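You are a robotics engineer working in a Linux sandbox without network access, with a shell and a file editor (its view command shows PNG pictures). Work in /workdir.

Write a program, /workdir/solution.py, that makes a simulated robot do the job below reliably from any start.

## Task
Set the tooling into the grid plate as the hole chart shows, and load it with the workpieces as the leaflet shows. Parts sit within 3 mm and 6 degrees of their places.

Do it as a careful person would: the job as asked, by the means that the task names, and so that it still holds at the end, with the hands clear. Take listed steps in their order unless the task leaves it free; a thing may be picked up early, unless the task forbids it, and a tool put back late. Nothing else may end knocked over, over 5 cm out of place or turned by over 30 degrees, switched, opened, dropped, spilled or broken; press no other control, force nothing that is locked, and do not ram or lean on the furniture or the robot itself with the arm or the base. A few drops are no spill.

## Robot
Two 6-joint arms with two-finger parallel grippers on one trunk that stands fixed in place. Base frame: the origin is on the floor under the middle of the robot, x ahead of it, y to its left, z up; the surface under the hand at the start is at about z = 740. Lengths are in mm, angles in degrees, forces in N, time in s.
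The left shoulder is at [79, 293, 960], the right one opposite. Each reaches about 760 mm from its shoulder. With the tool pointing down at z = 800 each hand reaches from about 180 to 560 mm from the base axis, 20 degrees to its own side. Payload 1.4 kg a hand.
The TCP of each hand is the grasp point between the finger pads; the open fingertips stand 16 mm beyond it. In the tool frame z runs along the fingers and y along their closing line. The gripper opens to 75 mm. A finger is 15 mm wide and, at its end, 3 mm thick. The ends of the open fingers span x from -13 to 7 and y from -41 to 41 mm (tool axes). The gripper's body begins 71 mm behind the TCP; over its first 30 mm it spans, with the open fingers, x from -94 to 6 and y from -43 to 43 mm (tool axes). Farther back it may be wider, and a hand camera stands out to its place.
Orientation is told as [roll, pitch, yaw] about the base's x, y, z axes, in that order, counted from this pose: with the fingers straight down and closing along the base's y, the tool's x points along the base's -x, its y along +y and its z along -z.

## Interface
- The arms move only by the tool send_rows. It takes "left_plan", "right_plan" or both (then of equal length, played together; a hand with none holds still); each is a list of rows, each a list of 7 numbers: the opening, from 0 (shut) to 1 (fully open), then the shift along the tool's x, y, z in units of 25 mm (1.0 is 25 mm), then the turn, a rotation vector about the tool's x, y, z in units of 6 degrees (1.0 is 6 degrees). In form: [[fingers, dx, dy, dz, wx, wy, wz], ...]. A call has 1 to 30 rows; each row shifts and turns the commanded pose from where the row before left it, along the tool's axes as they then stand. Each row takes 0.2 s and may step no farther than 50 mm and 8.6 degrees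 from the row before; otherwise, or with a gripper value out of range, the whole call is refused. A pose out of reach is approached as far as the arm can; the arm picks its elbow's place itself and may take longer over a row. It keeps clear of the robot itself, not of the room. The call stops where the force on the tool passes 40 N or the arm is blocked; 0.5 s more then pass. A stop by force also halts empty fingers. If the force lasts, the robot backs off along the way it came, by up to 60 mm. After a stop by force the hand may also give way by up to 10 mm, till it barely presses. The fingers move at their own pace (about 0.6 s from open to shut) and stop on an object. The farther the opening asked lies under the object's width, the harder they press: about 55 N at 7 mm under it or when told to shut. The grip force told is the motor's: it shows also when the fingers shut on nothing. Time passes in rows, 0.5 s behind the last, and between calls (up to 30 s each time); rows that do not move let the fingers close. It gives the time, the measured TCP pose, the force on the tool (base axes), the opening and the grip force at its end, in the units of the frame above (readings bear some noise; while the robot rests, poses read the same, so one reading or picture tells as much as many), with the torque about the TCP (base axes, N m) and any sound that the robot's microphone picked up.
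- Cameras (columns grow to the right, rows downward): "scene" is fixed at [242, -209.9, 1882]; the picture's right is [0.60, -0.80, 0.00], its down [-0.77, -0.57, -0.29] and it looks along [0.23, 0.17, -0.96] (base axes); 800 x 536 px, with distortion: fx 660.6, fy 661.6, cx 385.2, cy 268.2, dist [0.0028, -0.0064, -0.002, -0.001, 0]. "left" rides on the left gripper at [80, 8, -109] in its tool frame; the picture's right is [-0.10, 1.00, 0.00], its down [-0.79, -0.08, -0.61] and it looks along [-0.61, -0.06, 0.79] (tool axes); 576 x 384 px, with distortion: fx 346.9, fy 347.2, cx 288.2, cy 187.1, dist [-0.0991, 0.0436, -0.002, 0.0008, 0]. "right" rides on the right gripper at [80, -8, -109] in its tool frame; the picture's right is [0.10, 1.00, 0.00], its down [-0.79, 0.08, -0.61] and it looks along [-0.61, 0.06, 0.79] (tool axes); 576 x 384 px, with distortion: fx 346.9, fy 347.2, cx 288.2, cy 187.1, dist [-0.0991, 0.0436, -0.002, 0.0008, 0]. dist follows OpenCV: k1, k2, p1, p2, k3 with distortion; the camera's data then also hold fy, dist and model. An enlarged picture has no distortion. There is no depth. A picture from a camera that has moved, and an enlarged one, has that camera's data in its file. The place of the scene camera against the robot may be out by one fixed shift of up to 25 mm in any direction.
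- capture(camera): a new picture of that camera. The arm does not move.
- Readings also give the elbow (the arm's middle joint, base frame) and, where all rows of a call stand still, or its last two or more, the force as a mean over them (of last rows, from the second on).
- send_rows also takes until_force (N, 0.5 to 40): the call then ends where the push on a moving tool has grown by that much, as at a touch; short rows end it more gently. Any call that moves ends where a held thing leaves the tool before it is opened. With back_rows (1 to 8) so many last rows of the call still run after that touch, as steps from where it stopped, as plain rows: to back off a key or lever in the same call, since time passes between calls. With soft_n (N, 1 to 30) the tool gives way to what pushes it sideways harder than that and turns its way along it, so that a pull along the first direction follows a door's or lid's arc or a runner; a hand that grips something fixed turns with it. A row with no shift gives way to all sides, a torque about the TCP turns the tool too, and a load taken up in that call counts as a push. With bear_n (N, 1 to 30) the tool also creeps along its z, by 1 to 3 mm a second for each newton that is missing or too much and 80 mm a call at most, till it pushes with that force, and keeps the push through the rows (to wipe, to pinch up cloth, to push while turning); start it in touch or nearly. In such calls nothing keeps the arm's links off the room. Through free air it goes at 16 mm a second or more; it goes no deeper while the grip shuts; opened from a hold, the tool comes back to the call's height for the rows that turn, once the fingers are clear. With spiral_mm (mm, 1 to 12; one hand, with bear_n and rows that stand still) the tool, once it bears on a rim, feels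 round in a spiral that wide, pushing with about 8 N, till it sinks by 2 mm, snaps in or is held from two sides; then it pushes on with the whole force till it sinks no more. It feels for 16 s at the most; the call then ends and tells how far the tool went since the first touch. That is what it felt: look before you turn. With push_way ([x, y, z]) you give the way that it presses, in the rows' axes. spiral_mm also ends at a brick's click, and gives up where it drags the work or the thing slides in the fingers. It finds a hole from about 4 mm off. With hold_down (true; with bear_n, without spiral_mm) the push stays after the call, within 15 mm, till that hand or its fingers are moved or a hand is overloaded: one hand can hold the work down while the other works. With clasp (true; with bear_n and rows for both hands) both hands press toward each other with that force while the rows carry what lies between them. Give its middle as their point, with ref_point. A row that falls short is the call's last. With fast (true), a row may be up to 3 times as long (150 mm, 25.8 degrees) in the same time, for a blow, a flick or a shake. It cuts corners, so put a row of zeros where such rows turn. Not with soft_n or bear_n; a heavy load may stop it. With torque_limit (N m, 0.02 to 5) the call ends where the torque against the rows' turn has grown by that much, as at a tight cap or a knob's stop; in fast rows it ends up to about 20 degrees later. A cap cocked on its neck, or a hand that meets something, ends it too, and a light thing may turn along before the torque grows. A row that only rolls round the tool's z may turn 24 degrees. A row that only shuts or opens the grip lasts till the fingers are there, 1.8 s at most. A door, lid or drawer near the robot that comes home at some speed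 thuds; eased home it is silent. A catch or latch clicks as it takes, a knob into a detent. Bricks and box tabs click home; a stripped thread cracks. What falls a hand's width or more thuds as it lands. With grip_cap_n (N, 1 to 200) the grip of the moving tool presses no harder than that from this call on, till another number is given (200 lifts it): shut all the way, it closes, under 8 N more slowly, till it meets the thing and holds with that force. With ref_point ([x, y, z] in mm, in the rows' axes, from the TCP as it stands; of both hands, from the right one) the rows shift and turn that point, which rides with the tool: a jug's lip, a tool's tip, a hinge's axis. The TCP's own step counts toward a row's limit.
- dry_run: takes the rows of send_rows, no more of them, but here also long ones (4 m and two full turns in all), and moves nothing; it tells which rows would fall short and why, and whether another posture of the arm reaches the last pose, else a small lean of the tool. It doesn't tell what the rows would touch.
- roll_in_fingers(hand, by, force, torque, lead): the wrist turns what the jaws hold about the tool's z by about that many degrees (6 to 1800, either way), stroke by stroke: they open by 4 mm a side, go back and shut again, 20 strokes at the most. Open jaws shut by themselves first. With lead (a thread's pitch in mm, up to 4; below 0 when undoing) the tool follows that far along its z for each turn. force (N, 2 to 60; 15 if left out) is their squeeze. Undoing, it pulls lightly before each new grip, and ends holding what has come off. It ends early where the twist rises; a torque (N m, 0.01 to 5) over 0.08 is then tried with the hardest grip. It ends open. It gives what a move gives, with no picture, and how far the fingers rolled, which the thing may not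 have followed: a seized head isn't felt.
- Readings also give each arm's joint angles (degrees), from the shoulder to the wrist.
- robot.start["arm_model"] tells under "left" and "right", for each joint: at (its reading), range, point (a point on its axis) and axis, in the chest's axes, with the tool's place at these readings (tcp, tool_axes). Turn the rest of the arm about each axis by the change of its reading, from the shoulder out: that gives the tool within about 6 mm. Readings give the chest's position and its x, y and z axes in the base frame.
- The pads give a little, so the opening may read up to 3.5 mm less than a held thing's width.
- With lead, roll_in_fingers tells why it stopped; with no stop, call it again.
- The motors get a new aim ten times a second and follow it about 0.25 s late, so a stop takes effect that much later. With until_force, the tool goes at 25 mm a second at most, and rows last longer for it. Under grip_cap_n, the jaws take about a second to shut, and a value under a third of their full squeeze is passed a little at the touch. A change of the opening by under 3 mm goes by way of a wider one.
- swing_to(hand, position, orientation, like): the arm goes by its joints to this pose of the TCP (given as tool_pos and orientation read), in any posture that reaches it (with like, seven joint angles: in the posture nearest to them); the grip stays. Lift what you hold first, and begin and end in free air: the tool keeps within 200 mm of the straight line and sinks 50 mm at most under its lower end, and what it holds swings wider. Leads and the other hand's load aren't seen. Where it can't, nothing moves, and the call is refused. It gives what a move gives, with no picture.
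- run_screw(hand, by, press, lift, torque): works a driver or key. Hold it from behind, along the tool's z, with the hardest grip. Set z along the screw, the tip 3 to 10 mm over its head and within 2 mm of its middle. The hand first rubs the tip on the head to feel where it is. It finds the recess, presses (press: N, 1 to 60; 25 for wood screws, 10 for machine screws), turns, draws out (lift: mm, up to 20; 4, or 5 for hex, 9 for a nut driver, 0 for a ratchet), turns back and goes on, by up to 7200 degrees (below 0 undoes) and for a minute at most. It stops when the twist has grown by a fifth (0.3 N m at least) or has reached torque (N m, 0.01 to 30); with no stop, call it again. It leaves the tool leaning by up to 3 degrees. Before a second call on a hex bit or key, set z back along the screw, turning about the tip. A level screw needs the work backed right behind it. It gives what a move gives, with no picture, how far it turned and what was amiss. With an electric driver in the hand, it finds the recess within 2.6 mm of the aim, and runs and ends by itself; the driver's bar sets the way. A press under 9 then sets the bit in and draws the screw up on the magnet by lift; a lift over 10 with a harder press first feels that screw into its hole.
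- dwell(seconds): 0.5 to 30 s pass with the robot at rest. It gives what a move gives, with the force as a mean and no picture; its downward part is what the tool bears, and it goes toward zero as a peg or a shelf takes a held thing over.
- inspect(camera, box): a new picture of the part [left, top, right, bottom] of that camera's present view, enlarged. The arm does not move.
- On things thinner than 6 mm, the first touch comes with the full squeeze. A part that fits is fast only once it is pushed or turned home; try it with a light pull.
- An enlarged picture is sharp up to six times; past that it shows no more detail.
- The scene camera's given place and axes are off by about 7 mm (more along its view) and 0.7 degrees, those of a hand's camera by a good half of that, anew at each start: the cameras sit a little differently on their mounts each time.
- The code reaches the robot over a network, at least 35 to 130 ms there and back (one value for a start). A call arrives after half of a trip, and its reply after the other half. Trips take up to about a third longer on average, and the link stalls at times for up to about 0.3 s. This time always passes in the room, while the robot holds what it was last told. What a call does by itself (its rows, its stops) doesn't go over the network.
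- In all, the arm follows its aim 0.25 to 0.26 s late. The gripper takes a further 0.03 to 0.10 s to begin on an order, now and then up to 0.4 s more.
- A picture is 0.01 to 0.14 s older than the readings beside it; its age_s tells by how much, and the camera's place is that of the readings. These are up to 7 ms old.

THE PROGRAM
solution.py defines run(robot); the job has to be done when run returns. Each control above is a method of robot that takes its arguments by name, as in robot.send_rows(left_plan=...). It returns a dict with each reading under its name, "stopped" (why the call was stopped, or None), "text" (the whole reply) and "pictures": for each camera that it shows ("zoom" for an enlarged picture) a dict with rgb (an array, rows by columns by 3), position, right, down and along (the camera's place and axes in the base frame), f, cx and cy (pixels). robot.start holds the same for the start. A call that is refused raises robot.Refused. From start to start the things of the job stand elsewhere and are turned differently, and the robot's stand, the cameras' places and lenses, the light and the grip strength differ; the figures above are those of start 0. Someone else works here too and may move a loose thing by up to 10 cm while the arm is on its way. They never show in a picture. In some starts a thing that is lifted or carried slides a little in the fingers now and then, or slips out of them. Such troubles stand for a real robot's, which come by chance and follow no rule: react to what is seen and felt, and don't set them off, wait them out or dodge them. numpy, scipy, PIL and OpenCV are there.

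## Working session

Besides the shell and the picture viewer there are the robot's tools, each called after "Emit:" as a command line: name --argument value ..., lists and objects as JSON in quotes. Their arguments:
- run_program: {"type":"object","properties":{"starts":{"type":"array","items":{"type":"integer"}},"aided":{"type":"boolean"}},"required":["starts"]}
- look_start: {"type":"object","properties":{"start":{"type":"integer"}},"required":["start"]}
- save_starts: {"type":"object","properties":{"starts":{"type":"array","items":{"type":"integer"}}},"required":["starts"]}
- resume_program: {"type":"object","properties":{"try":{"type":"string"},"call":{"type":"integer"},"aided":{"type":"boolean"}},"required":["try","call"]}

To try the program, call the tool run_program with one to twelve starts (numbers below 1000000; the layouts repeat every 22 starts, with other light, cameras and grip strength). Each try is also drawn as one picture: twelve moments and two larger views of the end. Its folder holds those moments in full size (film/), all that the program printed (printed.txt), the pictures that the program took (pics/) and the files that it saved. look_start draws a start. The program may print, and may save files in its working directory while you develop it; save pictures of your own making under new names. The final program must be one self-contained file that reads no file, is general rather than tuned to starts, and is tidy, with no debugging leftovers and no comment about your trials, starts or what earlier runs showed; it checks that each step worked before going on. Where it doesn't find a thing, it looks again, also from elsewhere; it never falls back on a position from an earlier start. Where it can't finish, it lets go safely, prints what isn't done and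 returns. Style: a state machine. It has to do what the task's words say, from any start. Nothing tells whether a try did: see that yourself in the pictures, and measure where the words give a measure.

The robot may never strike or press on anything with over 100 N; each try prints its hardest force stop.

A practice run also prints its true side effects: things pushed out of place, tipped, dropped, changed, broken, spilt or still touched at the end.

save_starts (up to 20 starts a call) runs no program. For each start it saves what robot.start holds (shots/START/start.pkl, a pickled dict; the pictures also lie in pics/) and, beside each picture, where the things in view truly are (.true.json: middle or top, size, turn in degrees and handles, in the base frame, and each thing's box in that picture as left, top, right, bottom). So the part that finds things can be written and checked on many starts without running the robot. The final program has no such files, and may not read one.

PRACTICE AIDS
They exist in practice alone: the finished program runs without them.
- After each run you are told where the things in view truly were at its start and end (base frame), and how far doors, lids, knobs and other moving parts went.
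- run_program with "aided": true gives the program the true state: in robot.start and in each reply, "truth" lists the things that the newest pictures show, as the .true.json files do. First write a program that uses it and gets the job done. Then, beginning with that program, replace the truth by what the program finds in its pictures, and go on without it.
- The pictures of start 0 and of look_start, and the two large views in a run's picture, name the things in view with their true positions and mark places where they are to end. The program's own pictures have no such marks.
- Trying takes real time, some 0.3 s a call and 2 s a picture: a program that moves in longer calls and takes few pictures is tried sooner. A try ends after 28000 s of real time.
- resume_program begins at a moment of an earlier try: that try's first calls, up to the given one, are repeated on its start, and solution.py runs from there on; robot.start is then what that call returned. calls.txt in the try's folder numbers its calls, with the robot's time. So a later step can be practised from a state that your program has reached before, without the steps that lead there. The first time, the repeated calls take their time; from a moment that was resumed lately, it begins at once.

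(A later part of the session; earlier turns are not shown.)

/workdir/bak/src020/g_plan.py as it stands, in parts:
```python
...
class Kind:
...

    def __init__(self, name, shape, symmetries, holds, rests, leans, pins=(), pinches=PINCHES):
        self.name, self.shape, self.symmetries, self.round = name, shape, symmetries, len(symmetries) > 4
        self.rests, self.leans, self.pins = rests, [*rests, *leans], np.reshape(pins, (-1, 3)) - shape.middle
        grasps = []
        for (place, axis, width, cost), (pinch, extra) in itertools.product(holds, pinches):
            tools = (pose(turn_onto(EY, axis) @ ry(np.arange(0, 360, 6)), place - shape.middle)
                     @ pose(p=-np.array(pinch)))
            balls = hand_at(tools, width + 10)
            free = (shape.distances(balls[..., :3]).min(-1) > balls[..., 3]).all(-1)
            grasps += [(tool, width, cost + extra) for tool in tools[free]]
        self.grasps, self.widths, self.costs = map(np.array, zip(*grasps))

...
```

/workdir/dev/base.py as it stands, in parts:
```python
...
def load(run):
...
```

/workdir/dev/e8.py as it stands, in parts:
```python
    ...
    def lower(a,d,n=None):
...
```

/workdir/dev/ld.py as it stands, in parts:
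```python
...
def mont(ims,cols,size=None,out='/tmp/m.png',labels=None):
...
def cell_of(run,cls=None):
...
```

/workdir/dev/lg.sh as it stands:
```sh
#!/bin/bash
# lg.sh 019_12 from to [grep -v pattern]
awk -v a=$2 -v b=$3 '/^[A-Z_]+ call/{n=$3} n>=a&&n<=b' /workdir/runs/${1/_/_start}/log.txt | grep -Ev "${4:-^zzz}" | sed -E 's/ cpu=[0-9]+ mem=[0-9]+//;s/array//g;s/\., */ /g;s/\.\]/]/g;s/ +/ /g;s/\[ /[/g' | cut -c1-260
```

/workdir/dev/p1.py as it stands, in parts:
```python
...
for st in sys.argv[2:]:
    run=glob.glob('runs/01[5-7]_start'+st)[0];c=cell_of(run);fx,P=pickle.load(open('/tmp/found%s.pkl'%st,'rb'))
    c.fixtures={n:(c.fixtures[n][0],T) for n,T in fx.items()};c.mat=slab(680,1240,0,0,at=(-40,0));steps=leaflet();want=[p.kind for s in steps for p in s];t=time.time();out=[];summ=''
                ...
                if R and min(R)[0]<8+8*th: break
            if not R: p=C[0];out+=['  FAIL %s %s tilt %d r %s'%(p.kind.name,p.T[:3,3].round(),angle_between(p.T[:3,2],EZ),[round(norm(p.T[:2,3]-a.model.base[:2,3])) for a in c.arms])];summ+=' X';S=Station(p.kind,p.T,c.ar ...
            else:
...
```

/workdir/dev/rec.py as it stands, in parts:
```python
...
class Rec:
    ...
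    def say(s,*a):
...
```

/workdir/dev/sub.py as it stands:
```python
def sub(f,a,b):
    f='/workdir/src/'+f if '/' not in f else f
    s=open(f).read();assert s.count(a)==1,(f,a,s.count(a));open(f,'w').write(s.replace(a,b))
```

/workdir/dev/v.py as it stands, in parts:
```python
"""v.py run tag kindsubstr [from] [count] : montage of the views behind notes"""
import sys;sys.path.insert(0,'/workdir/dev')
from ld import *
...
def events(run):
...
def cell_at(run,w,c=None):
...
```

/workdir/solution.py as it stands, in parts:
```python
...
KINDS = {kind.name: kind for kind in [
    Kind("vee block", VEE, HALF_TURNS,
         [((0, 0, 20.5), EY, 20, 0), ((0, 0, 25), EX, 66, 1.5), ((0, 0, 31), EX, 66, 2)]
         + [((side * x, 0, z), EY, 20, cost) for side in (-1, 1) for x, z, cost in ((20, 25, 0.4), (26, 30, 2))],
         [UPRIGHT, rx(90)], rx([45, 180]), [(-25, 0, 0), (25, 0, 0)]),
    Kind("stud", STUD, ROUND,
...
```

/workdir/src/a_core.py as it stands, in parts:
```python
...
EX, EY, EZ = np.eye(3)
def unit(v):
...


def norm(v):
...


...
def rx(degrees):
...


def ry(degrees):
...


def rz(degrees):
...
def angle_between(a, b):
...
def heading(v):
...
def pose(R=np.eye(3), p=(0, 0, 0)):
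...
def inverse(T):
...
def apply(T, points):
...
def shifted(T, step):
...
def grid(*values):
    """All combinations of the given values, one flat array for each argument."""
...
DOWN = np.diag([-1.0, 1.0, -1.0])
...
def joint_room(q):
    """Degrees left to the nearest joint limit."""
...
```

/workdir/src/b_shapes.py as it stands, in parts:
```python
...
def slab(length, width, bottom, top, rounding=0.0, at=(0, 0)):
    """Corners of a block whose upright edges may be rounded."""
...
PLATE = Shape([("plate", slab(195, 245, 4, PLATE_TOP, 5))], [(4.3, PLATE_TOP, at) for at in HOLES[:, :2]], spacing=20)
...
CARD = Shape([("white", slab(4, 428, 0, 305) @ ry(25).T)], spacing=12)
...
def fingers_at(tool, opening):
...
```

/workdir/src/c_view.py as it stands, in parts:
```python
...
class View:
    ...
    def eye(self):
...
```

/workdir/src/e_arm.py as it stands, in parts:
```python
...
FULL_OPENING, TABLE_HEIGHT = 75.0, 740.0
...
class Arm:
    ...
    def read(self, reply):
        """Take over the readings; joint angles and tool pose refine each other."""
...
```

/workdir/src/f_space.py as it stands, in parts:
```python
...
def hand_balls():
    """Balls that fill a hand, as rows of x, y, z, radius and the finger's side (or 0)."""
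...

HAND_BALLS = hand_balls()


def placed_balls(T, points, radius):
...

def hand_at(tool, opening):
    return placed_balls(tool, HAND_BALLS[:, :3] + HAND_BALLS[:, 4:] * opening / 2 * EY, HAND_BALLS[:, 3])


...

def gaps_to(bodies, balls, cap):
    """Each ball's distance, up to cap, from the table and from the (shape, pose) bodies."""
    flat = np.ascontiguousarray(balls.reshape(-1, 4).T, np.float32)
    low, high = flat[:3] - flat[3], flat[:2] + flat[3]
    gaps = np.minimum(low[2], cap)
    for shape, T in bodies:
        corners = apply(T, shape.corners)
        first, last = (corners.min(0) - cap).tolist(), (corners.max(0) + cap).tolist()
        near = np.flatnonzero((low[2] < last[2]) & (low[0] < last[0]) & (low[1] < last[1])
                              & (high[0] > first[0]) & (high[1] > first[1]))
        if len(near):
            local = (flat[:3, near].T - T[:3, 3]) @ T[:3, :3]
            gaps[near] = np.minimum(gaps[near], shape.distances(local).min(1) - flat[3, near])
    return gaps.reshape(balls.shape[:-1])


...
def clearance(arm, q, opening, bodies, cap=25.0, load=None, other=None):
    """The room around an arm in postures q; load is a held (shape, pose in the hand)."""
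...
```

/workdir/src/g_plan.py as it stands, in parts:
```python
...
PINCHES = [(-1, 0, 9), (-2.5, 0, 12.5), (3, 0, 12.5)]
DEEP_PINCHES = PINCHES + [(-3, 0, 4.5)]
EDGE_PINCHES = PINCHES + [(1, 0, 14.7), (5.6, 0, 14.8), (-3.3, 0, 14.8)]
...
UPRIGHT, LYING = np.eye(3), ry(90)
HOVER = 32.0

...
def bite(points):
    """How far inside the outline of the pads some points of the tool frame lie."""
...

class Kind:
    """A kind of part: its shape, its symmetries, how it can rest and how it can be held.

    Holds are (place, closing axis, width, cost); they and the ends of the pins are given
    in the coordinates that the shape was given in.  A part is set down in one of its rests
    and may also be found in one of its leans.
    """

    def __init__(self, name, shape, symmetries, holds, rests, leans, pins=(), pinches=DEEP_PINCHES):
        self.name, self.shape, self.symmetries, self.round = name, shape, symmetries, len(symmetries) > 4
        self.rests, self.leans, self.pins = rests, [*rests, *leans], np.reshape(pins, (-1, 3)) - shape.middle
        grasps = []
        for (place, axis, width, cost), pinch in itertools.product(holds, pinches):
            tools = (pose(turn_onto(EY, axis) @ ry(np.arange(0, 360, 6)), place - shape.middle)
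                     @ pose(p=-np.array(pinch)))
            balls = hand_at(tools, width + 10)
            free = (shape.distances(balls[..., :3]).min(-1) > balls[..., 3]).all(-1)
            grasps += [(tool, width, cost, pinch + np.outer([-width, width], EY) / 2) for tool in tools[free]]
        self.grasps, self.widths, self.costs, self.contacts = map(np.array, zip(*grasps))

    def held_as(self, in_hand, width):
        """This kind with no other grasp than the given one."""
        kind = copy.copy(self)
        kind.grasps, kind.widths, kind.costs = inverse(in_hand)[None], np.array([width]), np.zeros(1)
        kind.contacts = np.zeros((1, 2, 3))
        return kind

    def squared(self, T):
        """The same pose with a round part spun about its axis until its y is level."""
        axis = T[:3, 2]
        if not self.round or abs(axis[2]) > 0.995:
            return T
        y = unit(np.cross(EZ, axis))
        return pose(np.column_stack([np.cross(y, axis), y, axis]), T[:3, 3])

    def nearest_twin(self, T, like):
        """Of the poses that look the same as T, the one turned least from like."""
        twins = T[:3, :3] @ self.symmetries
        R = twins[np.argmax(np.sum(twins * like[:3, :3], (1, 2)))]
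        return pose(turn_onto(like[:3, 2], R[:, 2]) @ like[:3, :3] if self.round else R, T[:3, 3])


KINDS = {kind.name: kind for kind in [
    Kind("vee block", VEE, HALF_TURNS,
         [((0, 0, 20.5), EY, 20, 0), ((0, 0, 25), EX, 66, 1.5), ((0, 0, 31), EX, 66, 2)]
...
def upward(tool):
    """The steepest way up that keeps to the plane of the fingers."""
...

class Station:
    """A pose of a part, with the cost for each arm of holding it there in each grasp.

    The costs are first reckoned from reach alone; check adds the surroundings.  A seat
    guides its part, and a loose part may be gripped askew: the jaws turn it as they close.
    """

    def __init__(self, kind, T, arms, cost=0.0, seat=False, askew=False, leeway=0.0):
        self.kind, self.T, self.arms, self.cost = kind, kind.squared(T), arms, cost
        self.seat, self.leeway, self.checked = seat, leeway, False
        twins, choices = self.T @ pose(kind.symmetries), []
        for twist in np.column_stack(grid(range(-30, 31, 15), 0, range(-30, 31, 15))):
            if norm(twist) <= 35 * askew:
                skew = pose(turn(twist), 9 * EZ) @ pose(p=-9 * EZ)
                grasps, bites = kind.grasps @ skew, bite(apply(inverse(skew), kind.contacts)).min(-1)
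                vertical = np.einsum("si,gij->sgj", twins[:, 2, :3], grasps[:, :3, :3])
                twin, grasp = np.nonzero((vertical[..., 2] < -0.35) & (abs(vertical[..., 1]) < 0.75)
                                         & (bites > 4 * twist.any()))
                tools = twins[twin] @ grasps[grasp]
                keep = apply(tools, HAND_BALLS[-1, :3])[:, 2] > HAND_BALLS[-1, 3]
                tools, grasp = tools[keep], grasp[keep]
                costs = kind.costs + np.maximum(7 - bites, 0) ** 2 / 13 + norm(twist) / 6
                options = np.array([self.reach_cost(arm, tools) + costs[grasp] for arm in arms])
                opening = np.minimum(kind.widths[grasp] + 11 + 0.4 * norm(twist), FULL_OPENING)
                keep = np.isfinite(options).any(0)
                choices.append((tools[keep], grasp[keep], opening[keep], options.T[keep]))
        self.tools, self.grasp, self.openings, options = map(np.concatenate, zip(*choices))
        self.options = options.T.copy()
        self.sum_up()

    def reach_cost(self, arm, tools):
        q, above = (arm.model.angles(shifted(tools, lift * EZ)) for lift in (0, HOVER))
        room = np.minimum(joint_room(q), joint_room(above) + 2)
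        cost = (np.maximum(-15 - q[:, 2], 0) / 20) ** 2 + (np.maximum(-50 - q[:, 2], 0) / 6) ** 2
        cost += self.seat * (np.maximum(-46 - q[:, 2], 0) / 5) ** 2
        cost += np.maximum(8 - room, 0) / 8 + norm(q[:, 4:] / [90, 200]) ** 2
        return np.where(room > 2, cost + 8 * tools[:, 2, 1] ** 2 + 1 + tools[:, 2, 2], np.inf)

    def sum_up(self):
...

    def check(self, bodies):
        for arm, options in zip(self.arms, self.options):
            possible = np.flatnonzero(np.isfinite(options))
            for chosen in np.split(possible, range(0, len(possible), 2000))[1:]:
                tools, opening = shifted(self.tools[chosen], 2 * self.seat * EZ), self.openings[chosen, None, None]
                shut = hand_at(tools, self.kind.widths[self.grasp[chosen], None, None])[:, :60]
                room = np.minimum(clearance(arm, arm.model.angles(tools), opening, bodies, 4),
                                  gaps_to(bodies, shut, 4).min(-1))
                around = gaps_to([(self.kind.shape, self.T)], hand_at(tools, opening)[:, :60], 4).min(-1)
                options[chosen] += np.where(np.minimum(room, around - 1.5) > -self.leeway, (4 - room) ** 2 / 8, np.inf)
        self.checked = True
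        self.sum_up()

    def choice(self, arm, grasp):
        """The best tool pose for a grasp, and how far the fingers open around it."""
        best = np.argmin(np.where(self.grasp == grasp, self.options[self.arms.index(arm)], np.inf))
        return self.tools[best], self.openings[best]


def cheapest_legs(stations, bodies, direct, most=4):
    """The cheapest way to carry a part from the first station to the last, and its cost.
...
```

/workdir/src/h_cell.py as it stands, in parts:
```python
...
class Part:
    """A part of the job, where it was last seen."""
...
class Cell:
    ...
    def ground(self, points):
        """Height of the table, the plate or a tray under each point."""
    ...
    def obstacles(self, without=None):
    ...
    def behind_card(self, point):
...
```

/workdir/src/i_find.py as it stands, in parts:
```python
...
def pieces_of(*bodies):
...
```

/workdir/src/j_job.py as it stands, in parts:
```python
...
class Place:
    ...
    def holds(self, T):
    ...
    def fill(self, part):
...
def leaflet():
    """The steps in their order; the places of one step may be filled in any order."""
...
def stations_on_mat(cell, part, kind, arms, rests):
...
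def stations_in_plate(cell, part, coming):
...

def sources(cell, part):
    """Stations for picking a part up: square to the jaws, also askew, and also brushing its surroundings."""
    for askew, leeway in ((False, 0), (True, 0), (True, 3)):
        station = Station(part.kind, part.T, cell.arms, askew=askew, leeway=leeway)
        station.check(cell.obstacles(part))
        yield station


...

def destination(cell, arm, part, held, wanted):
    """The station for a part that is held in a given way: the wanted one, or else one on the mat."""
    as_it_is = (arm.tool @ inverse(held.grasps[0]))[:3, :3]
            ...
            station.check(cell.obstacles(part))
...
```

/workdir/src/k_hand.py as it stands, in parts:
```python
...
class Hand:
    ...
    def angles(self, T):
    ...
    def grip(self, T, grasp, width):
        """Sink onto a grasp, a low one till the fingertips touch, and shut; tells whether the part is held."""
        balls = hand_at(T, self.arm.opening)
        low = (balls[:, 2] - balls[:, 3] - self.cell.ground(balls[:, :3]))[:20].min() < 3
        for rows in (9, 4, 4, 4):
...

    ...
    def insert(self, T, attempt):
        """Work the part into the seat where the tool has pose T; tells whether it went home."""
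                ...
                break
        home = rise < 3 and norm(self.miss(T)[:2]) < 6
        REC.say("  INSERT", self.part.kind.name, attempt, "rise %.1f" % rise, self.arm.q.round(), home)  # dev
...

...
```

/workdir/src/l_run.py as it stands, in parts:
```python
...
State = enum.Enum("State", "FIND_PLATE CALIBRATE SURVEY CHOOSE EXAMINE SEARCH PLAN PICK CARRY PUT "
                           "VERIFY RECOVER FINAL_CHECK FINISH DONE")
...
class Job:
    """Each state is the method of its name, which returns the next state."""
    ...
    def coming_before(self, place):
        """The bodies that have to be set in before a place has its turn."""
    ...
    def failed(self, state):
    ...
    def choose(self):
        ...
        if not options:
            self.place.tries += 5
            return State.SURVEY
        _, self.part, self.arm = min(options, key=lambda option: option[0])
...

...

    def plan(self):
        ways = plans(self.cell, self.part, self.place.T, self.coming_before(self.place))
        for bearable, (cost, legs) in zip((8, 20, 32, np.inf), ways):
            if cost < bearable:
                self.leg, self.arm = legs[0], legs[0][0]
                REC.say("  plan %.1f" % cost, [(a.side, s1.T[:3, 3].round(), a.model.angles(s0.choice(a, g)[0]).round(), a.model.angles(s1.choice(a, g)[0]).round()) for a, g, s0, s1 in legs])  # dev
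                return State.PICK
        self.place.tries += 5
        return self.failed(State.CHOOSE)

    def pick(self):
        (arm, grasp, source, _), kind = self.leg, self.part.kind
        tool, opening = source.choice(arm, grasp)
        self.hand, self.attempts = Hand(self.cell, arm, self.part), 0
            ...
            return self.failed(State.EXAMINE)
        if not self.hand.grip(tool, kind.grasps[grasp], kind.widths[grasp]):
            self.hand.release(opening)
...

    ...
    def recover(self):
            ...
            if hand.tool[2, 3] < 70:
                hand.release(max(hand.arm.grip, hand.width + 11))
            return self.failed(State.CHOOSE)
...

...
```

```bash
cd /workdir && sed -i 's/norm(self.miss(T)\[:2\]) < 6/norm(self.miss(T)[:2]) < 7/' src/k_hand.py && ls /tmp/found*.pkl | wc -l && cat > dev/p2.py <<'E'
"""offline Job planning with teleporting parts"""
import sys,glob,time,pickle;sys.path.insert(0,'/workdir/dev')
from v import *
lim=float(sys.argv[1])
for st in sys.argv[2:]:
    run=glob.glob('runs/01[5-7]_start'+st)[0];c=cell_of(run);fx,P=pickle.load(open('dev/found/found%s.pkl'%st,'rb'))
    c.fixtures={n:(c.fixtures[n][0],T) for n,T in fx.items()};c.mat=slab(680,1240,0,0,at=(-40,0))
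    J=Job(c.rig.robot);J.cell=c;want=[p.kind for p in J.places];t=time.time();out=[];summ=''
    for n,T in P:
        if KINDS[n] in want and not c.behind_card(T[:3,3]):
            want.remove(KINDS[n]);k=KINDS[n]
            if T[2,2]<-.5: T=T@pose(rx(180))
            b=apply(T,k.shape.corners)[:,2].min();c.parts.append(Part(k,shifted(T,-EZ*b*(b<3)),.7))
    J.measure=lambda *a:None;c.close_views=lambda *a:None;s=State.CHOOSE
    while s not in(State.FINAL_CHECK,):
        if s is State.SURVEY: s=State.CHOOSE;summ+='?'
        elif s is State.PICK:
            a,g,s0,s1=J.leg;p=J.part;q=[a.model.angles(x.choice(a,g)[0]) for x in(s0,s1)];ask=s0.choice(a,g)[1]>p.kind.widths[g]+11.5;c0=s0.costs[c.arms.index(a),g]
            summ+=' '+'!'*bool(p.urgent)+a.side[0]+'*'*int(ask)+'L'*bool(s0.leeway)+'%d'%c0+('' if J.place.holds(s1.T) else '>h' if s1.seat else '>m')
            if min(q[0][2],q[1][2])<lim or ask or p.urgent: out+=['   %s %s tilt %d cost %.1f q %s q3 %d bite %.1f op %.0f -> %s'%(p.kind.name,p.T[:3,3].round(),angle_between(p.T[:3,2],EZ),c0,q[0].round(),q[1][2],bite(p.kind.contacts[g]).min(),s0.choice(a,g)[1]-p.kind.widths[g],s1.T[:3,3].round())]
            p.T,p.urgent=s1.T,None;s=State.EXAMINE
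        else:
            s0=s;s=getattr(J,s.name.lower())()
            if s0 is State.PLAN and s is State.CHOOSE: summ+=' X';out+=['   FAIL %s %s'%(J.part.kind.name,J.part.T[:3,3].round())];J.part.T=J.place.T;J.place.fill(J.part)
    print(st,'L%d %3.0fs'%(int(st)%22,time.time()-t),summ);print(*out,sep='\n',end='\n'*bool(out),flush=True)
E
mkdir -p dev/found; cp /tmp/found*.pkl dev/found/
export OMP_NUM_THREADS=1 OPENBLAS_NUM_THREADS=1; (python dev/p2.py -55 52 57 61 > /tmp/a.txt 2>&1 & python dev/p2.py -55 53 44 62 > /tmp/b.txt 2>&1; wait); cat /tmp/a.txt /tmp/b.txt | sed -E 's/\. +/ /g;s/\.\]/]/g'
```

```text
22
52 L8  79s  !r12>h l1 l2>m r0 r0 r0 l0 l*16 r1 l1 l1>m r0 r9>m r0 r4 r1 r0 r0 r0 r0
   stud [135 49 17] tilt 0 cost 12.0 q [ 18 82 -62 -68 0 -4] q3 37 bite 3.5 op 11 -> [-75 -50 28]
   stud [123 131 17] tilt 1 cost 16.6 q [-21 82 -57 -76 -30 -69] q3 -9 bite 7.0 op 24 -> [-50 25 28]
57 L13  87s  !lL6>m l0 l0 l0 l1 l2 l1>m r2 r1 l1 l0 l2 r1 r1 l1 r0 l0 r0
   stud [118 139 7] tilt 89 cost 6.4 q [ -12 68 -38 -47 -1 -110] q3 59 bite 3.5 op 11 -> [-260 260 7]
61 L17  73s  l1 r6 l0 l0 l0 l2 l1>h r1 l3>h r1 r2 r12>m r0 r6 r3 r1 r0 r0 r0
   shaft [ 177 -214 15] tilt 83 cost 12.9 q [  1 84 -55 -78 -25 -75] q3 8 bite 3.5 op 11 -> [-200 80 12]
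53 L9  62s  !rL7>m r0 X r0 r0 l0 l4>m l2 r1 l1 r0 r0 r1 r1 r1 r0 r0 r4
   knob nest [-74 146 12] tilt 33 cost 7.0 q [ 34 49 3 -91 17 -46] q3 40 bite 3.5 op 11 -> [-220 -440 12]
   FAIL vee block [146 120 18]
44 L0 112s  l0 l4>m r0 r0 r0 r0 l2>h r0 r1 r2 rL5 rL7 r1 r1 r0 r0 r0>m r0 r0
62 L18  32s  l0 l0 l0 l0 l0 l0 l1 l1 l1 rL7 r1 r1 r1 l1 r0 r0
```

```bash
cd /workdir && python dev/v.py -n 020_75:measured:vee:200:2 020_74:measured:stud:341:1 020_79:measured:stud:329:1 >/dev/null; cat > /tmp/t.py <<'E'
import sys;sys.path.insert(0,'/workdir/dev')
from v import *
ims=[]
for r,k,frm in(('020_start75','vee',200),('020_start74','stud',341),('020_start79','stud',329)):
    run='runs/'+r
    for n,note,V,w in events(run):
        if n>frm and note['tag']=='measured' and k in note['k']:
            c=cell_at(run,w);T=note['T'];print(T[:3,3],heading(T[:3,0]),heading(T[:3,2]),[(a.model.base[:3,3].round(),norm(T[:2,3]-a.model.base[:2,3]).round()) for a in c.arms],apply(inverse(c.fixtures['chart'][1]),T[:3,3])+CARD.middle);break
    ims.append(cv2.imread('shots/%d/pics/000_scene.png'%(int(r[-2:])%22))[60:400,180:690,::-1])
mont(ims,3)
E
python /tmp/t.py; dev/lg.sh 020_75 204 222 'sight'
```

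```text
[146.85 120.8   17.92] 119.14905114715549 -134.712480930934 [(array([-544.,  383.,  225.]), np.float64(739.0)), (array([-506., -220.,  219.]), np.float64(736.0))] [ -66.68 -101.81   17.92]
[125.58 131.16  16.69] 2.038331194213405 11.025450289198275 [(array([-503.,  433.,  217.]), np.float64(698.0)), (array([-518., -166.,  220.]), np.float64(709.0))] [ -54.51 -144.77   16.69]
[116.02 139.53   7.51] -34.068350327202204 55.50230381736027 [(array([-469.,  228.,  220.]), np.float64(592.0)), (array([-468., -371.,  218.]), np.float64(776.0))] [-93.93 -68.72   7.5 ]
CHOOSE call 204 t=262 vee block at A5-A7
EXAMINE call 204 t=262 vee block at D5-D7
 measure vee block 0.81/0.20 [146.85 120.8 17.92] [-2.01 -1.78 3.32] tilt 0 2
PLAN call 208 t=268 vee block at D5-D7
 plan 30.9 [('left', ([50 25 30]), ([-17 82 -53 -80 -22 -53]), ([-39 75 -49 -68 31 27]))]
PICK call 208 t=268 vee block at D5-D7
 settle [-0.53 -0.91 0.09] load 0.0 +0.3
 align 0.37
 glide [4.66 -3.21 13.28] [-0.18 -0.95 -0.37] [1.3 -1.3 1.9]
 glide [-5.26 0.45 -3.43] [0.01 0.29 0.04] [1. -0.5 -0.6]
 glide [2.15 0.42 5.69] [-0.18 -0.63 -0.02] [-4.7 0.3 0.5]
 opening 0.0 of 20
 glide [-2.86 2.82 -12.23] [0.4 0.56 0.22] [1.4 -0.6 -2. ]
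```

View /tmp/m.png

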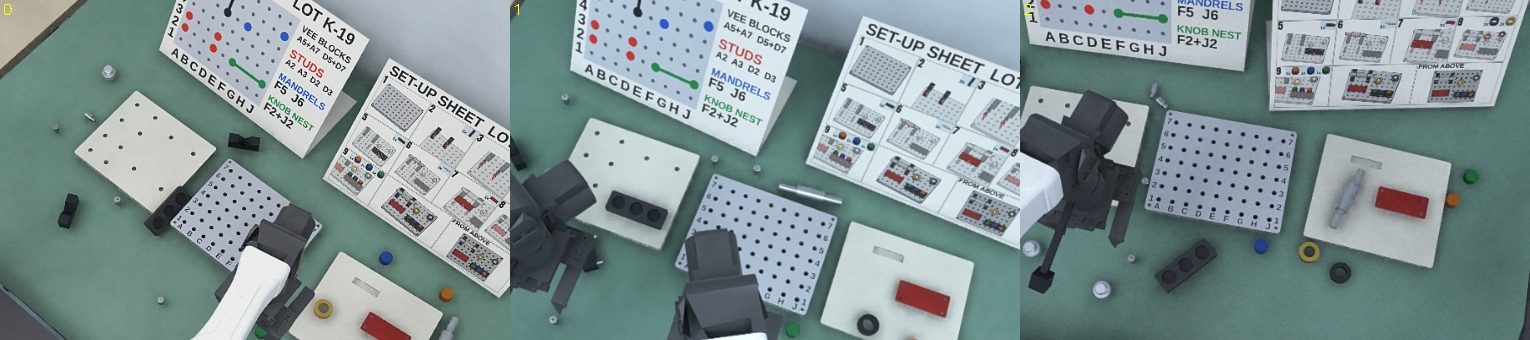

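```bash
cd /workdir && cat > /tmp/ed.py <<'E'
import sys;sys.path.insert(0,'/workdir/dev')
from sub import sub
sub('g_plan.py','grid(range(-30, 31, 15), 0, range(-30, 31, 15))','grid(range(-44, 45, 11), 0, range(-44, 45, 11))')
sub('g_plan.py','<= 35 * askew','<= 50 * askew')
sub('g_plan.py','11 + 0.4 * norm(twist)','11 + 0.5 * norm(twist)')
sub('g_plan.py','(bites > 4 * twist.any())','(bites > 3.4 * twist.any())')
sub('g_plan.py','PINCHES + [(-3, 0, 4.5)]','PINCHES + [(-4, 0, 3)]')
a=open('/workdir/src/g_plan.py').read()
i,j=a.index('    def check(self, bodies):'),a.index('    def choice(self, arm, grasp):')
a=a[:i]+'''    def check(self, bodies):
        for arm, options in zip(self.arms, self.options):
            possible = np.flatnonzero(np.isfinite(options))
            for chosen in np.split(possible, range(0, len(possible), 2000))[1:]:
                tools, opening = shifted(self.tools[chosen], 2 * self.seat * EZ), self.openings[chosen, None, None]
                shut = hand_at(tools, self.kind.widths[self.grasp[chosen], None, None], FINGERTIPS)
                way_in = hand_at(shifted(tools, np.multiply.outer([0, 8, 18], upward(tools))), opening, FINGERTIPS)
                around = gaps_to([(self.kind.shape, self.T)], way_in, 6).min((0, 2))
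                room = np.minimum.reduce([clearance(arm, arm.model.angles(tools), opening, bodies, 4), around - 1.5,
                                          gaps_to(bodies, np.array([shut, *way_in[1:]]), 4).min((0, 2))])
                options[chosen] += np.where((room > -self.leeway) & (around > 2), (4 - room) ** 2 / 8, np.inf)
        self.checked = True
        self.sum_up()

'''+a[j:]
open('/workdir/src/g_plan.py','w').write(a)
sub('f_space.py','''HAND_BALLS = hand_balls()
''','''HAND_BALLS = hand_balls()
FINGERTIPS = HAND_BALLS[HAND_BALLS[:, 2] > -25]
''')
sub('f_space.py','''def hand_at(tool, opening):
    return placed_balls(tool, HAND_BALLS[:, :3] + HAND_BALLS[:, 4:] * opening / 2 * EY, HAND_BALLS[:, 3])''','''def hand_at(tool, opening, balls=HAND_BALLS):
    return placed_balls(tool, balls[:, :3] + balls[:, 4:] * opening / 2 * EY, balls[:, 3])''')
sub('j_job.py','((False, 0), (True, 0), (True, 3))','((False, 1), (True, 1), (True, 3))')
sub('k_hand.py','''hand_at(T, self.arm.opening)
        low = (balls[:, 2] - balls[:, 3] - self.cell.ground(balls[:, :3]))[:20].min() < 3''','''hand_at(T, self.arm.opening, FINGERTIPS)
        low = (balls[:, 2] - balls[:, 3] - self.cell.ground(balls[:, :3])).min() < 3''')
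E
python /tmp/ed.py; export OMP_NUM_THREADS=1 OPENBLAS_NUM_THREADS=1; (python dev/p2.py -55 52 57 > /tmp/a.txt 2>&1 & python dev/p2.py -55 53 44 > /tmp/b.txt 2>&1; wait); cat /tmp/a.txt /tmp/b.txt | sed -E 's/\. +/ /g;s/\.\]/]/g'
```

```text
52 L8 121s  !l*L12>h !rL12>h lL1 lL3>m rL0 rL0 rL0 rL0 lL0 rL1 lL2 lL1>m rL0 rL11>m rL0 rL4 rL1 rL1 rL0 rL0 rL0
   stud [123 131 17] tilt 1 cost 12.9 q [-26 80 -54 -81 -6 -38] q3 -9 bite 7.0 op 23 -> [-75 0 28]
   stud [135 49 17] tilt 0 cost 12.0 q [ 18 82 -62 -68 0 -4] q3 37 bite 3.5 op 11 -> [-75 -50 28]
57 L13  44s  lL0 lL0 lL0 lL1 X X rL1 lL1 lL0 lL2 rL1 rL1 lL1 rL0 lL0 rL0
   FAIL stud [118 139 7]
   FAIL stud [140 158 7]
53 L9  98s  rL1 X rL0 rL0 lL0 lL6>m lL2 rL1 lL2 X rL2 rL1 rL1 rL1 rL0 rL0 rL4
   FAIL vee block [146 120 18]
   FAIL knob nest [-74 146 12]
44 L0  85s  lL0 lL4>m rL0 rL0 rL0 rL0 lL4 rL2 rL2 X X rL1 rL1 rL0 rL0 rL0>m rL0 rL0
   FAIL knob nest [-135 141 12]
   FAIL shaft [ 109 -396 12]
```

```bash
cd /workdir && cat > dev/p3.py <<'E'
"""p3.py st x y [askew]: why grasps fail"""
import sys,glob,time,pickle;sys.path.insert(0,'/workdir/dev')
from v import *
def world(st):
    run=glob.glob('runs/01[5-7]_start'+st)[0];c=cell_of(run);fx,P=pickle.load(open('dev/found/found%s.pkl'%st,'rb'))
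    c.fixtures={n:(c.fixtures[n][0],T) for n,T in fx.items()};c.mat=slab(680,1240,0,0,at=(-40,0));want=[p.kind for s in leaflet() for p in s]
    for n,T in P:
        if KINDS[n] in want and not c.behind_card(T[:3,3]):
            want.remove(KINDS[n]);k=KINDS[n]
            if T[2,2]<-.5: T=T@pose(rx(180))
            b=apply(T,k.shape.corners)[:,2].min();c.parts.append(Part(k,shifted(T,-EZ*b*(b<3)),.7))
    return c
if __name__=='__main__':
  for a in sys.argv[1:]:
    st,x,y,ask=a.split(',');c=world(st);p=min(c.parts,key=lambda p:norm(p.T[:2,3]-[float(x),float(y)]));S=Station(p.kind,p.T,c.arms,askew=int(ask));B=c.obstacles(p)
    print(st,p.kind.name,p.T[:3,3],len(S.tools))
    for arm,o in zip(c.arms,S.options):
        ch=np.flatnonzero(np.isfinite(o))[:20000]
        if not len(ch): continue
        T=S.tools[ch];op=S.openings[ch,None,None];q=arm.model.angles(T);w=hand_at(shifted(T,np.multiply.outer([0,8,18],upward(T))),op,FINGERTIPS)
        R=np.array([clearance(arm,q,op,B,4),gaps_to(B,w[0],4).min(-1),gaps_to([p.body],w,6).min((0,2))-1.5,gaps_to(B,w[1:],4).min((0,2)),gaps_to(B,hand_at(T,p.kind.widths[S.grasp[ch],None,None],FINGERTIPS),4).min(-1)]).T
        for k in np.argsort(-R.min(1)+o[ch]/20)[:3]: print('  ',arm.side,len(ch),'%.1f'%o[ch][k],q[k].round(),'all,tips,around,way,shut',R[k].round(1),op[k].ravel().round(),p.kind.widths[S.grasp[ch][k]])
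E
python dev/p3.py 57,118,139,0 57,140,158,0 53,-74,146,0 44,109,-396,0 53,146,120,1
```

```text
57 stud [117.73 139.     6.63] 1154
   left 1154 4.7 [ -10.   71.  -44.  -41.   -7. -112.] all,tips,around,way,shut [-0.6 -0.6 -2.1  3.9  0.9] [24.] 13
   left 1154 4.8 [ -10.   71.  -44.  -41.   -7. -111.] all,tips,around,way,shut [-0.6 -0.6 -2.1  4.   0.8] [24.] 13
   left 1154 4.4 [ -11.   70.  -43.  -42.   -7. -111.] all,tips,around,way,shut [-0.7 -0.7 -2.2  4.  -0.6] [24.] 13
57 stud [140.23 158.43   6.57] 257
   left 257 1.6 [ -6.  64. -24. -83.  -1.   3.] all,tips,around,way,shut [1.8 1.8 0.3 4.  1.8] [24.] 13
   left 257 2.2 [ -6.  68. -36. -69.  -1.   3.] all,tips,around,way,shut [1.8 1.9 0.4 4.  1.9] [24.] 13
   left 257 1.3 [ -6.  63. -22. -83.  -1.   3.] all,tips,around,way,shut [1.8 1.8 0.3 4.  1.8] [24.] 13
53 knob nest [-74.45 145.88  12.29] 194
   left 90 6.0 [-42.  67. -34. -32.  45.  34.] all,tips,around,way,shut [-0.4 -0.4 -1.9  4.   2.6] [49.] 38
   left 90 5.2 [-44.  62. -21. -45.  48.  30.] all,tips,around,way,shut [-0.5 -0.5 -2.   4.   2.6] [49.] 38
   left 90 8.6 [-41.  76. -52. -17.  41.  37.] all,tips,around,way,shut [-0.3 -0.3 -1.8  3.6  2.7] [49.] 38
   right 194 4.8 [ 33.  52.  -4. -82.  22. -43.] all,tips,around,way,shut [-1.4 -1.4 -1.6  0.8 -1.5] [49.] 38
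   right 194 4.8 [ 34.  49.   3. -91.  17. -46.] all,tips,around,way,shut [-0.2 -0.2 -1.7  2.3  0.8] [49.] 38
   right 194 4.8 [  36.   47.   10. -100.   11.  -48.] all,tips,around,way,shut [-0.3 -0.3 -1.8  3.6  2.7] [49.] 38
44 shaft [ 108.81 -396.28   12.17] 1724
   right 1724 6.7 [-21.  65. -29. -68.   2. -88.] all,tips,around,way,shut [ 1.3  1.3 -0.2  4.   4. ] [27.] 16
   right 1724 5.8 [-23.  66. -30. -67.   3. -86.] all,tips,around,way,shut [ 1.3  1.3 -0.2  2.2  4. ] [27.] 16
   right 1724 6.8 [-22.  65. -29. -68.   2. -87.] all,tips,around,way,shut [ 1.3  1.3 -0.2  4.   4. ] [27.] 16
53 vee block [145.98 119.66  18.39] 25
   left 25 16.5 [-22.  84. -54. -81.   0. -46.] all,tips,around,way,shut [-1.6 -1.6 -3.1  0.7  4. ] [51.] 20
   left 25 16.1 [-19.  82. -50. -83. -15. -56.] all,tips,around,way,shut [-4.1 -1.5 -3.   2.3  4. ] [51.] 20
   left 25 20.1 [-23.  84. -56. -78.   1. -59.] all,tips,around,way,shut [-4.8 -4.8 -6.1 -3.8  4. ] [54.] 20
```

```bash
cd /workdir && cat > /tmp/ed.py <<'E'
import sys;sys.path.insert(0,'/workdir/dev')
from sub import sub
sub('g_plan.py','DEEP_PINCHES = PINCHES + [(-4, 0, 3)]\n','')
sub('g_plan.py','pinches=DEEP_PINCHES','pinches=PINCHES')
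sub('g_plan.py','''            grasps += [(tool, width, cost, pinch + np.outer([-width, width], EY) / 2) for tool in tools[free]]
        self.grasps, self.widths, self.costs, self.contacts = map(np.array, zip(*grasps))
''','''            grasps += [(tool, width, cost + (7 - bite(np.array(pinch))) ** 2 / 13) for tool in tools[free]]
        self.grasps, self.widths, self.costs = map(np.array, zip(*grasps))
''')
a=open('/workdir/src/g_plan.py').read()
i,j=a.index('    def held_as(self'),a.index('    def squared(self')
a=a[:i]+'''    def held_as(self, in_hand, width):
        """This kind with no other grasp than the given one."""
        kind = copy.copy(self)
        kind.grasps, kind.widths, kind.costs = inverse(in_hand)[None], np.array([width]), np.zeros(1)
        return kind

    def pinched_anyhow(self, T, arms, random):
        """This kind with pinches of any slant that hold a part at T by friction, just as it lies."""
        surface = random.permutation(np.vstack([self.shape.edges[:, :3], self.shape.skin[:, :3]]))[:700]
        tools = []
        for arm in arms:
            pitch, lean, roll = random.uniform([-70, -50, -114], [20, 50, 114], (60000, 3)).T
            R = rz(heading(T[:3, 3] - arm.model.base[:3, 3])) @ ry(pitch) @ rx(lean) @ rz(roll) @ DOWN
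            trials = pose(R, apply(T, random.choice(surface, (len(R), 2)).mean(1))) @ pose(p=-np.array(PINCHES[0]))
            clear = apply(trials, HAND_BALLS[-1, :3])[:, 2] > HAND_BALLS[-1, 3]
            tools.append(trials[clear & (joint_room(arm.model.angles(trials)) > 2)])
        grasps = inverse(T) @ random.permutation(np.concatenate(tools))[:20000]
        kind = copy.copy(self)
        kind.symmetries, kind.round = np.eye(3)[None], False
        kind.grasps, kind.widths, kind.costs = map(np.concatenate, zip(
            *(centred_pinches(some, surface) for some in np.array_split(grasps, 20))))
        return kind

'''+a[j:]
i,j=a.index('class Station:'),a.index('    def reach_cost(')
a=a[:i]+'''class Station:
    """A pose of a part, with the cost for each arm of holding it there in each grasp.

    The costs are first reckoned from reach alone; check adds the surroundings, which the
    hand may brush by leeway.  A seat is a station that guides its part.
    """

    def __init__(self, kind, T, arms, cost=0.0, seat=False, leeway=0.0):
        self.kind, self.T, self.arms, self.cost = kind, kind.squared(T), arms, cost
        self.seat, self.leeway, self.checked = seat, leeway, False
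        twins = self.T @ pose(kind.symmetries)
        vertical = np.einsum("si,gij->sgj", twins[:, 2, :3], kind.grasps[:, :3, :3])
        twin, grasp = np.nonzero((vertical[..., 2] < -0.35) & (abs(vertical[..., 1]) < 0.88))
        tools = twins[twin] @ kind.grasps[grasp]
        keep = apply(tools, HAND_BALLS[-1, :3])[:, 2] > HAND_BALLS[-1, 3]
        tools, grasp = tools[keep], grasp[keep]
        options = np.array([self.reach_cost(arm, tools) + kind.costs[grasp] for arm in arms])
        keep = np.isfinite(options).any(0)
        self.tools, self.grasp, self.options = tools[keep], grasp[keep], options[:, keep]
        self.openings = np.minimum(kind.widths[self.grasp] + GAPE, FULL_OPENING)
        self.sum_up()

'''+a[j:]
a=a.replace('''class Kind:
''','''def centred_pinches(grasps, surface):
    """Of some grasps on a surface those that hold, moved midway between their contacts, with widths and costs."""
    local = apply(inverse(grasps), surface).astype(np.float32)
    depth, outmost, contacts, taper = bite(local), [], [], 0
    for side in (1, -1):
        wide, exact, narrow = (np.where(depth > margin, side * local[..., 1], -99) for margin in (-2, 0, 4))
        touch = np.exp((exact - exact.max(1, keepdims=True)) / 0.5)[..., None]
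        contacts.append((touch * local).sum(1) / touch.sum(1))
        outmost.append(wide.max(1))
        taper = taper + wide.max(1) - narrow.max(1)
    span, widths = contacts[0] - contacts[1], outmost[0] + outmost[1]
    lever = norm(np.cross(inverse(grasps)[:, :3, 3] - contacts[0], unit(span)))
    costs = (angle_between(span, EY) / 12) ** 2 + (taper / 1.5) ** 2 + lever / 12 + 30 / np.maximum(widths, 1)
    holding = (costs < 20) & (widths < FULL_OPENING - 7)
    centred = grasps @ pose(p=np.outer(outmost[0] - outmost[1], EY) / 2)
    return centred[holding], widths[holding], costs[holding]


class Kind:
''')
a=a.replace('HOVER = 32.0','HOVER, GAPE = 32.0, 11.0')
a=a.replace('''gaps_to([(self.kind.shape, self.T)], way_in, 6).min((0, 2))''','''gaps_to([(self.kind.shape, self.T)], way_in, 6, table=False).min((0, 2))''')
open('/workdir/src/g_plan.py','w').write(a)
sub('f_space.py','def gaps_to(bodies, balls, cap):','def gaps_to(bodies, balls, cap, table=True):')
sub('f_space.py','gaps = np.minimum(low[2], cap)','gaps = np.minimum(low[2], cap) if table else np.full_like(low[2], cap)')
a=open('/workdir/src/j_job.py').read()
i,j=a.index('def sources('),a.index('def destination(')
a=a[:i]+'''def source(cell, part, anyhow=False, leeway=1.0):
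    """The station for picking a part up, in its proper grasps or anyhow."""
    kind = part.kind.pinched_anyhow(part.T, cell.arms, cell.random) if anyhow else part.kind
    station = Station(kind, part.T, cell.arms, leeway=leeway)
    station.check(cell.obstacles(part))
    return station


def hemmed_in(cell, part, coming):
    """Whether the coming bodies would make a part much harder to pick up than it is now."""
    station = source(cell, part)
    cost = station.costs.min()
    station.check(coming)
    if np.isfinite(cost):
        return station.costs.min() > max(cost + 2, 8)
    return part.T[0, 3] > 0 and abs(part.T[1, 3]) < 2 * PLATE.half[1]


def plans(cell, part, goal, coming):
    """Ever more elaborate ways (cost, legs) toward a goal; if bodies are coming first, they include a stop.

    A part that is picked up anyhow has one leg with no end: it goes to wherever its hold allows.
    """
    kind, bodies, start = part.kind, cell.obstacles(part) + coming, source(cell, part)
    seat, stops = Station(kind, goal, cell.arms, seat=True), []
    yield cheapest_legs([start, seat], bodies, not coming)
    if np.isfinite(start.costs).any():
        stops = [*stations_on_mat(cell, part, kind, cell.arms, kind.rests), *stations_in_plate(cell, part, coming)]
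    yield cheapest_legs([start, *stops, seat], bodies, not coming)
    for anyhow, leeway in ((True, 1), (False, 3.5), (True, 3.5)):
        start = source(cell, part, anyhow, leeway)
        arm, grasp = np.nonzero(np.isfinite(start.costs) & (start.costs == start.costs.min(initial=np.inf)))
        yield (start.costs.min() + 10 + 2 * leeway, [(cell.arms[arm[0]], grasp[0], start, None)]) if len(arm) else (np.inf, [])


'''+a[j:]
open('/workdir/src/j_job.py','w').write(a)
a=open('/workdir/src/l_run.py').read()
i,j=a.index('    def plan(self):'),a.index('        self.place.tries += 5\n        return self.failed(State.CHOOSE)')
a=a[:i]+'''    def plan(self):
        ways, known = plans(self.cell, self.part, self.place.T, self.coming_before(self.place)), []
        for bearable, way in zip((8, 20, 35, 35, np.inf), ways):
            known.append(way)
            cost, legs = min(known, key=lambda way: way[0])
            if cost < bearable:
                self.leg, self.arm = legs[0], legs[0][0]
                REC.say("  plan %.1f" % cost, [(a.side, s1.T[:3, 3].round() if s1 else "anyhow 0 0 0", a.model.angles(s0.choice(a, g)[0]).round(), s1 and a.model.angles(s1.choice(a, g)[0]).round()) for a, g, s0, s1 in legs], np.array([w[0] for w in known]))  # dev
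                return State.PICK
'''+a[j:]
a=a.replace('''        (arm, grasp, source, _), kind = self.leg, self.part.kind
        tool, opening = source.choice(arm, grasp)''','''        arm, grasp, start, _ = self.leg
        tool, opening = start.choice(arm, grasp)''').replace('kind.grasps[grasp], kind.widths[grasp]','start.kind.grasps[grasp], start.kind.widths[grasp]').replace('width + 11','width + GAPE')
open('/workdir/src/l_run.py','w').write(a)
a=open('/workdir/dev/p2.py').read()
i,j=a.index('            a,g,s0,s1=J.leg'),a.index("            summ+=' '+'!'")
a=a[:i]+'''            a,g,s0,s1=J.leg;p=J.part;ask=s0.kind is not p.kind;c0=s0.costs[c.arms.index(a),g];g1=g
            if s1 is None: a.q=a.model.angles(s0.choice(a,g)[0]);s1=destination(c,a,p,p.kind.held_as(inverse(s0.kind.grasps[g]),s0.kind.widths[g]),None);g1=0
            q=[a.model.angles(x.choice(a,h)[0]) for x,h in((s0,g),(s1,g1))]
'''+a[j:].replace("bool(s0.leeway)","(s0.leeway>1)").replace("bite(p.kind.contacts[g]).min(),s0.choice(a,g)[1]-p.kind.widths[g]","s0.kind.costs[g],s0.kind.widths[g]").replace('bite %','gcost %')
open('/workdir/dev/p2.py','w').write(a)
E
python /tmp/ed.py; export OMP_NUM_THREADS=1 OPENBLAS_NUM_THREADS=1; (python dev/p2.py -55 52 57 > /tmp/a.txt 2>&1 & python dev/p2.py -55 53 44 > /tmp/b.txt 2>&1; wait); cat /tmp/a.txt /tmp/b.txt | sed -E 's/\. +/ /g;s/\.\]/]/g'
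```

```text
52 L8  80s  !l*13>m !r12>h l1 l4>m r0 r0 r0 r0 l0 r1 l2 l1>m r0 r9>m r0 r4 r1 r1 r0 r0 r0
   stud [123 131 17] tilt 1 cost 13.5 q [-24 79 -51 -81 4 46] q3 47 gcost 7.3 op 19 -> [-200 120 16]
   stud [135 49 17] tilt 0 cost 12.0 q [ 18 82 -62 -68 0 -4] q3 37 gcost 1.1 op 13 -> [-75 -50 28]
57 L13  83s  !l6>m l0 l0 l0 l1 l2 l1>m r2 r1 l1 l0 l2 r1 r1 l1 r0 l0 r0
   stud [118 139 7] tilt 89 cost 6.4 q [ -12 68 -38 -47 -1 -110] q3 59 gcost 0.9 op 13 -> [-260 260 7]
53 L9  75s  !r7>m !l*17>m r1 r0 r0 r0 l0 l4>m l2 r1 l2 r0 r0 r1 r1 r1 r0 r0 r4
   knob nest [-74 146 12] tilt 33 cost 7.0 q [ 34 49 3 -91 17 -46] q3 40 gcost 2.0 op 38 -> [-220 -440 12]
   vee block [146 120 18] tilt 0 cost 18.0 q [-24 81 -48 -82 32 88] q3 55 gcost 7.2 op 36 -> [-200 120 18]
44 L0  53s  l0 l4>m r0 r0 r0 r0 l4 r2 r2 r5 r7 r1 r1 r0 r0 r0>m r0 r0
```

```bash
cd /workdir && cat > dev/p4.py <<'E'
"""p4.py st,x,y ... draw best makeshift pinch"""
import sys;sys.path.insert(0,'/workdir/dev')
from p3 import *
ims=[]
for a in sys.argv[1:]:
    st,x,y=a.split(',');c=world(st);p=min(c.parts,key=lambda p:norm(p.T[:2,3]-[float(x),float(y)]));t=time.time();S=source(c,p,True)
    i,g=np.unravel_index(S.costs.argmin(),S.costs.shape);T,op=S.choice(c.arms[i],g);print(p.kind.name,len(S.kind.grasps),np.isfinite(S.costs).sum(),np.sort(S.costs.ravel())[[0,3,10,30]],S.kind.costs[g].round(1),c.arms[i].model.angles(T).round(),'%.1fs'%(time.time()-t))
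    for u,w in((T[:3,1],T[:3,2]),(T[:3,0],T[:3,2]),(T[:3,1],T[:3,0]),(unit(T[:3,2]*[1,1,0]),-EZ)):
        im=np.full((280,300,3),255,np.uint8);o=apply(T,9*EZ)
        for B,col in(([p.body],(0,0,255)),(fingers_at(T,op),(255,0,0)),(list(c.fixtures.values())[:2]*int(w[2]==-1),(0,150,0))):
            for P in pieces_of(*B): cv2.polylines(im,[cv2.convexHull((np.column_stack([(P-o)@u,(P-o)@w])*2.6+[170,150]).astype(np.int32))],True,col,1,cv2.LINE_AA)
        ims.append(im)
mont(ims,4)
E
python dev/p4.py 53,146,120 52,123,131 52,135,49
```

```text
vee block 1935 2 [17.97   inf   inf   inf] 7.2 [-24.  81. -48. -82.  32.  88.] 0.7s
stud 8696 222 [13.53 15.25 15.92 17.55] 7.3 [-24.  79. -51. -81.   4.  46.] 1.6s
stud 6698 243 [10.13 14.19 15.1  16.64] 4.0 [ 19.  80. -57. -72.   2.  11.] 1.2s
```

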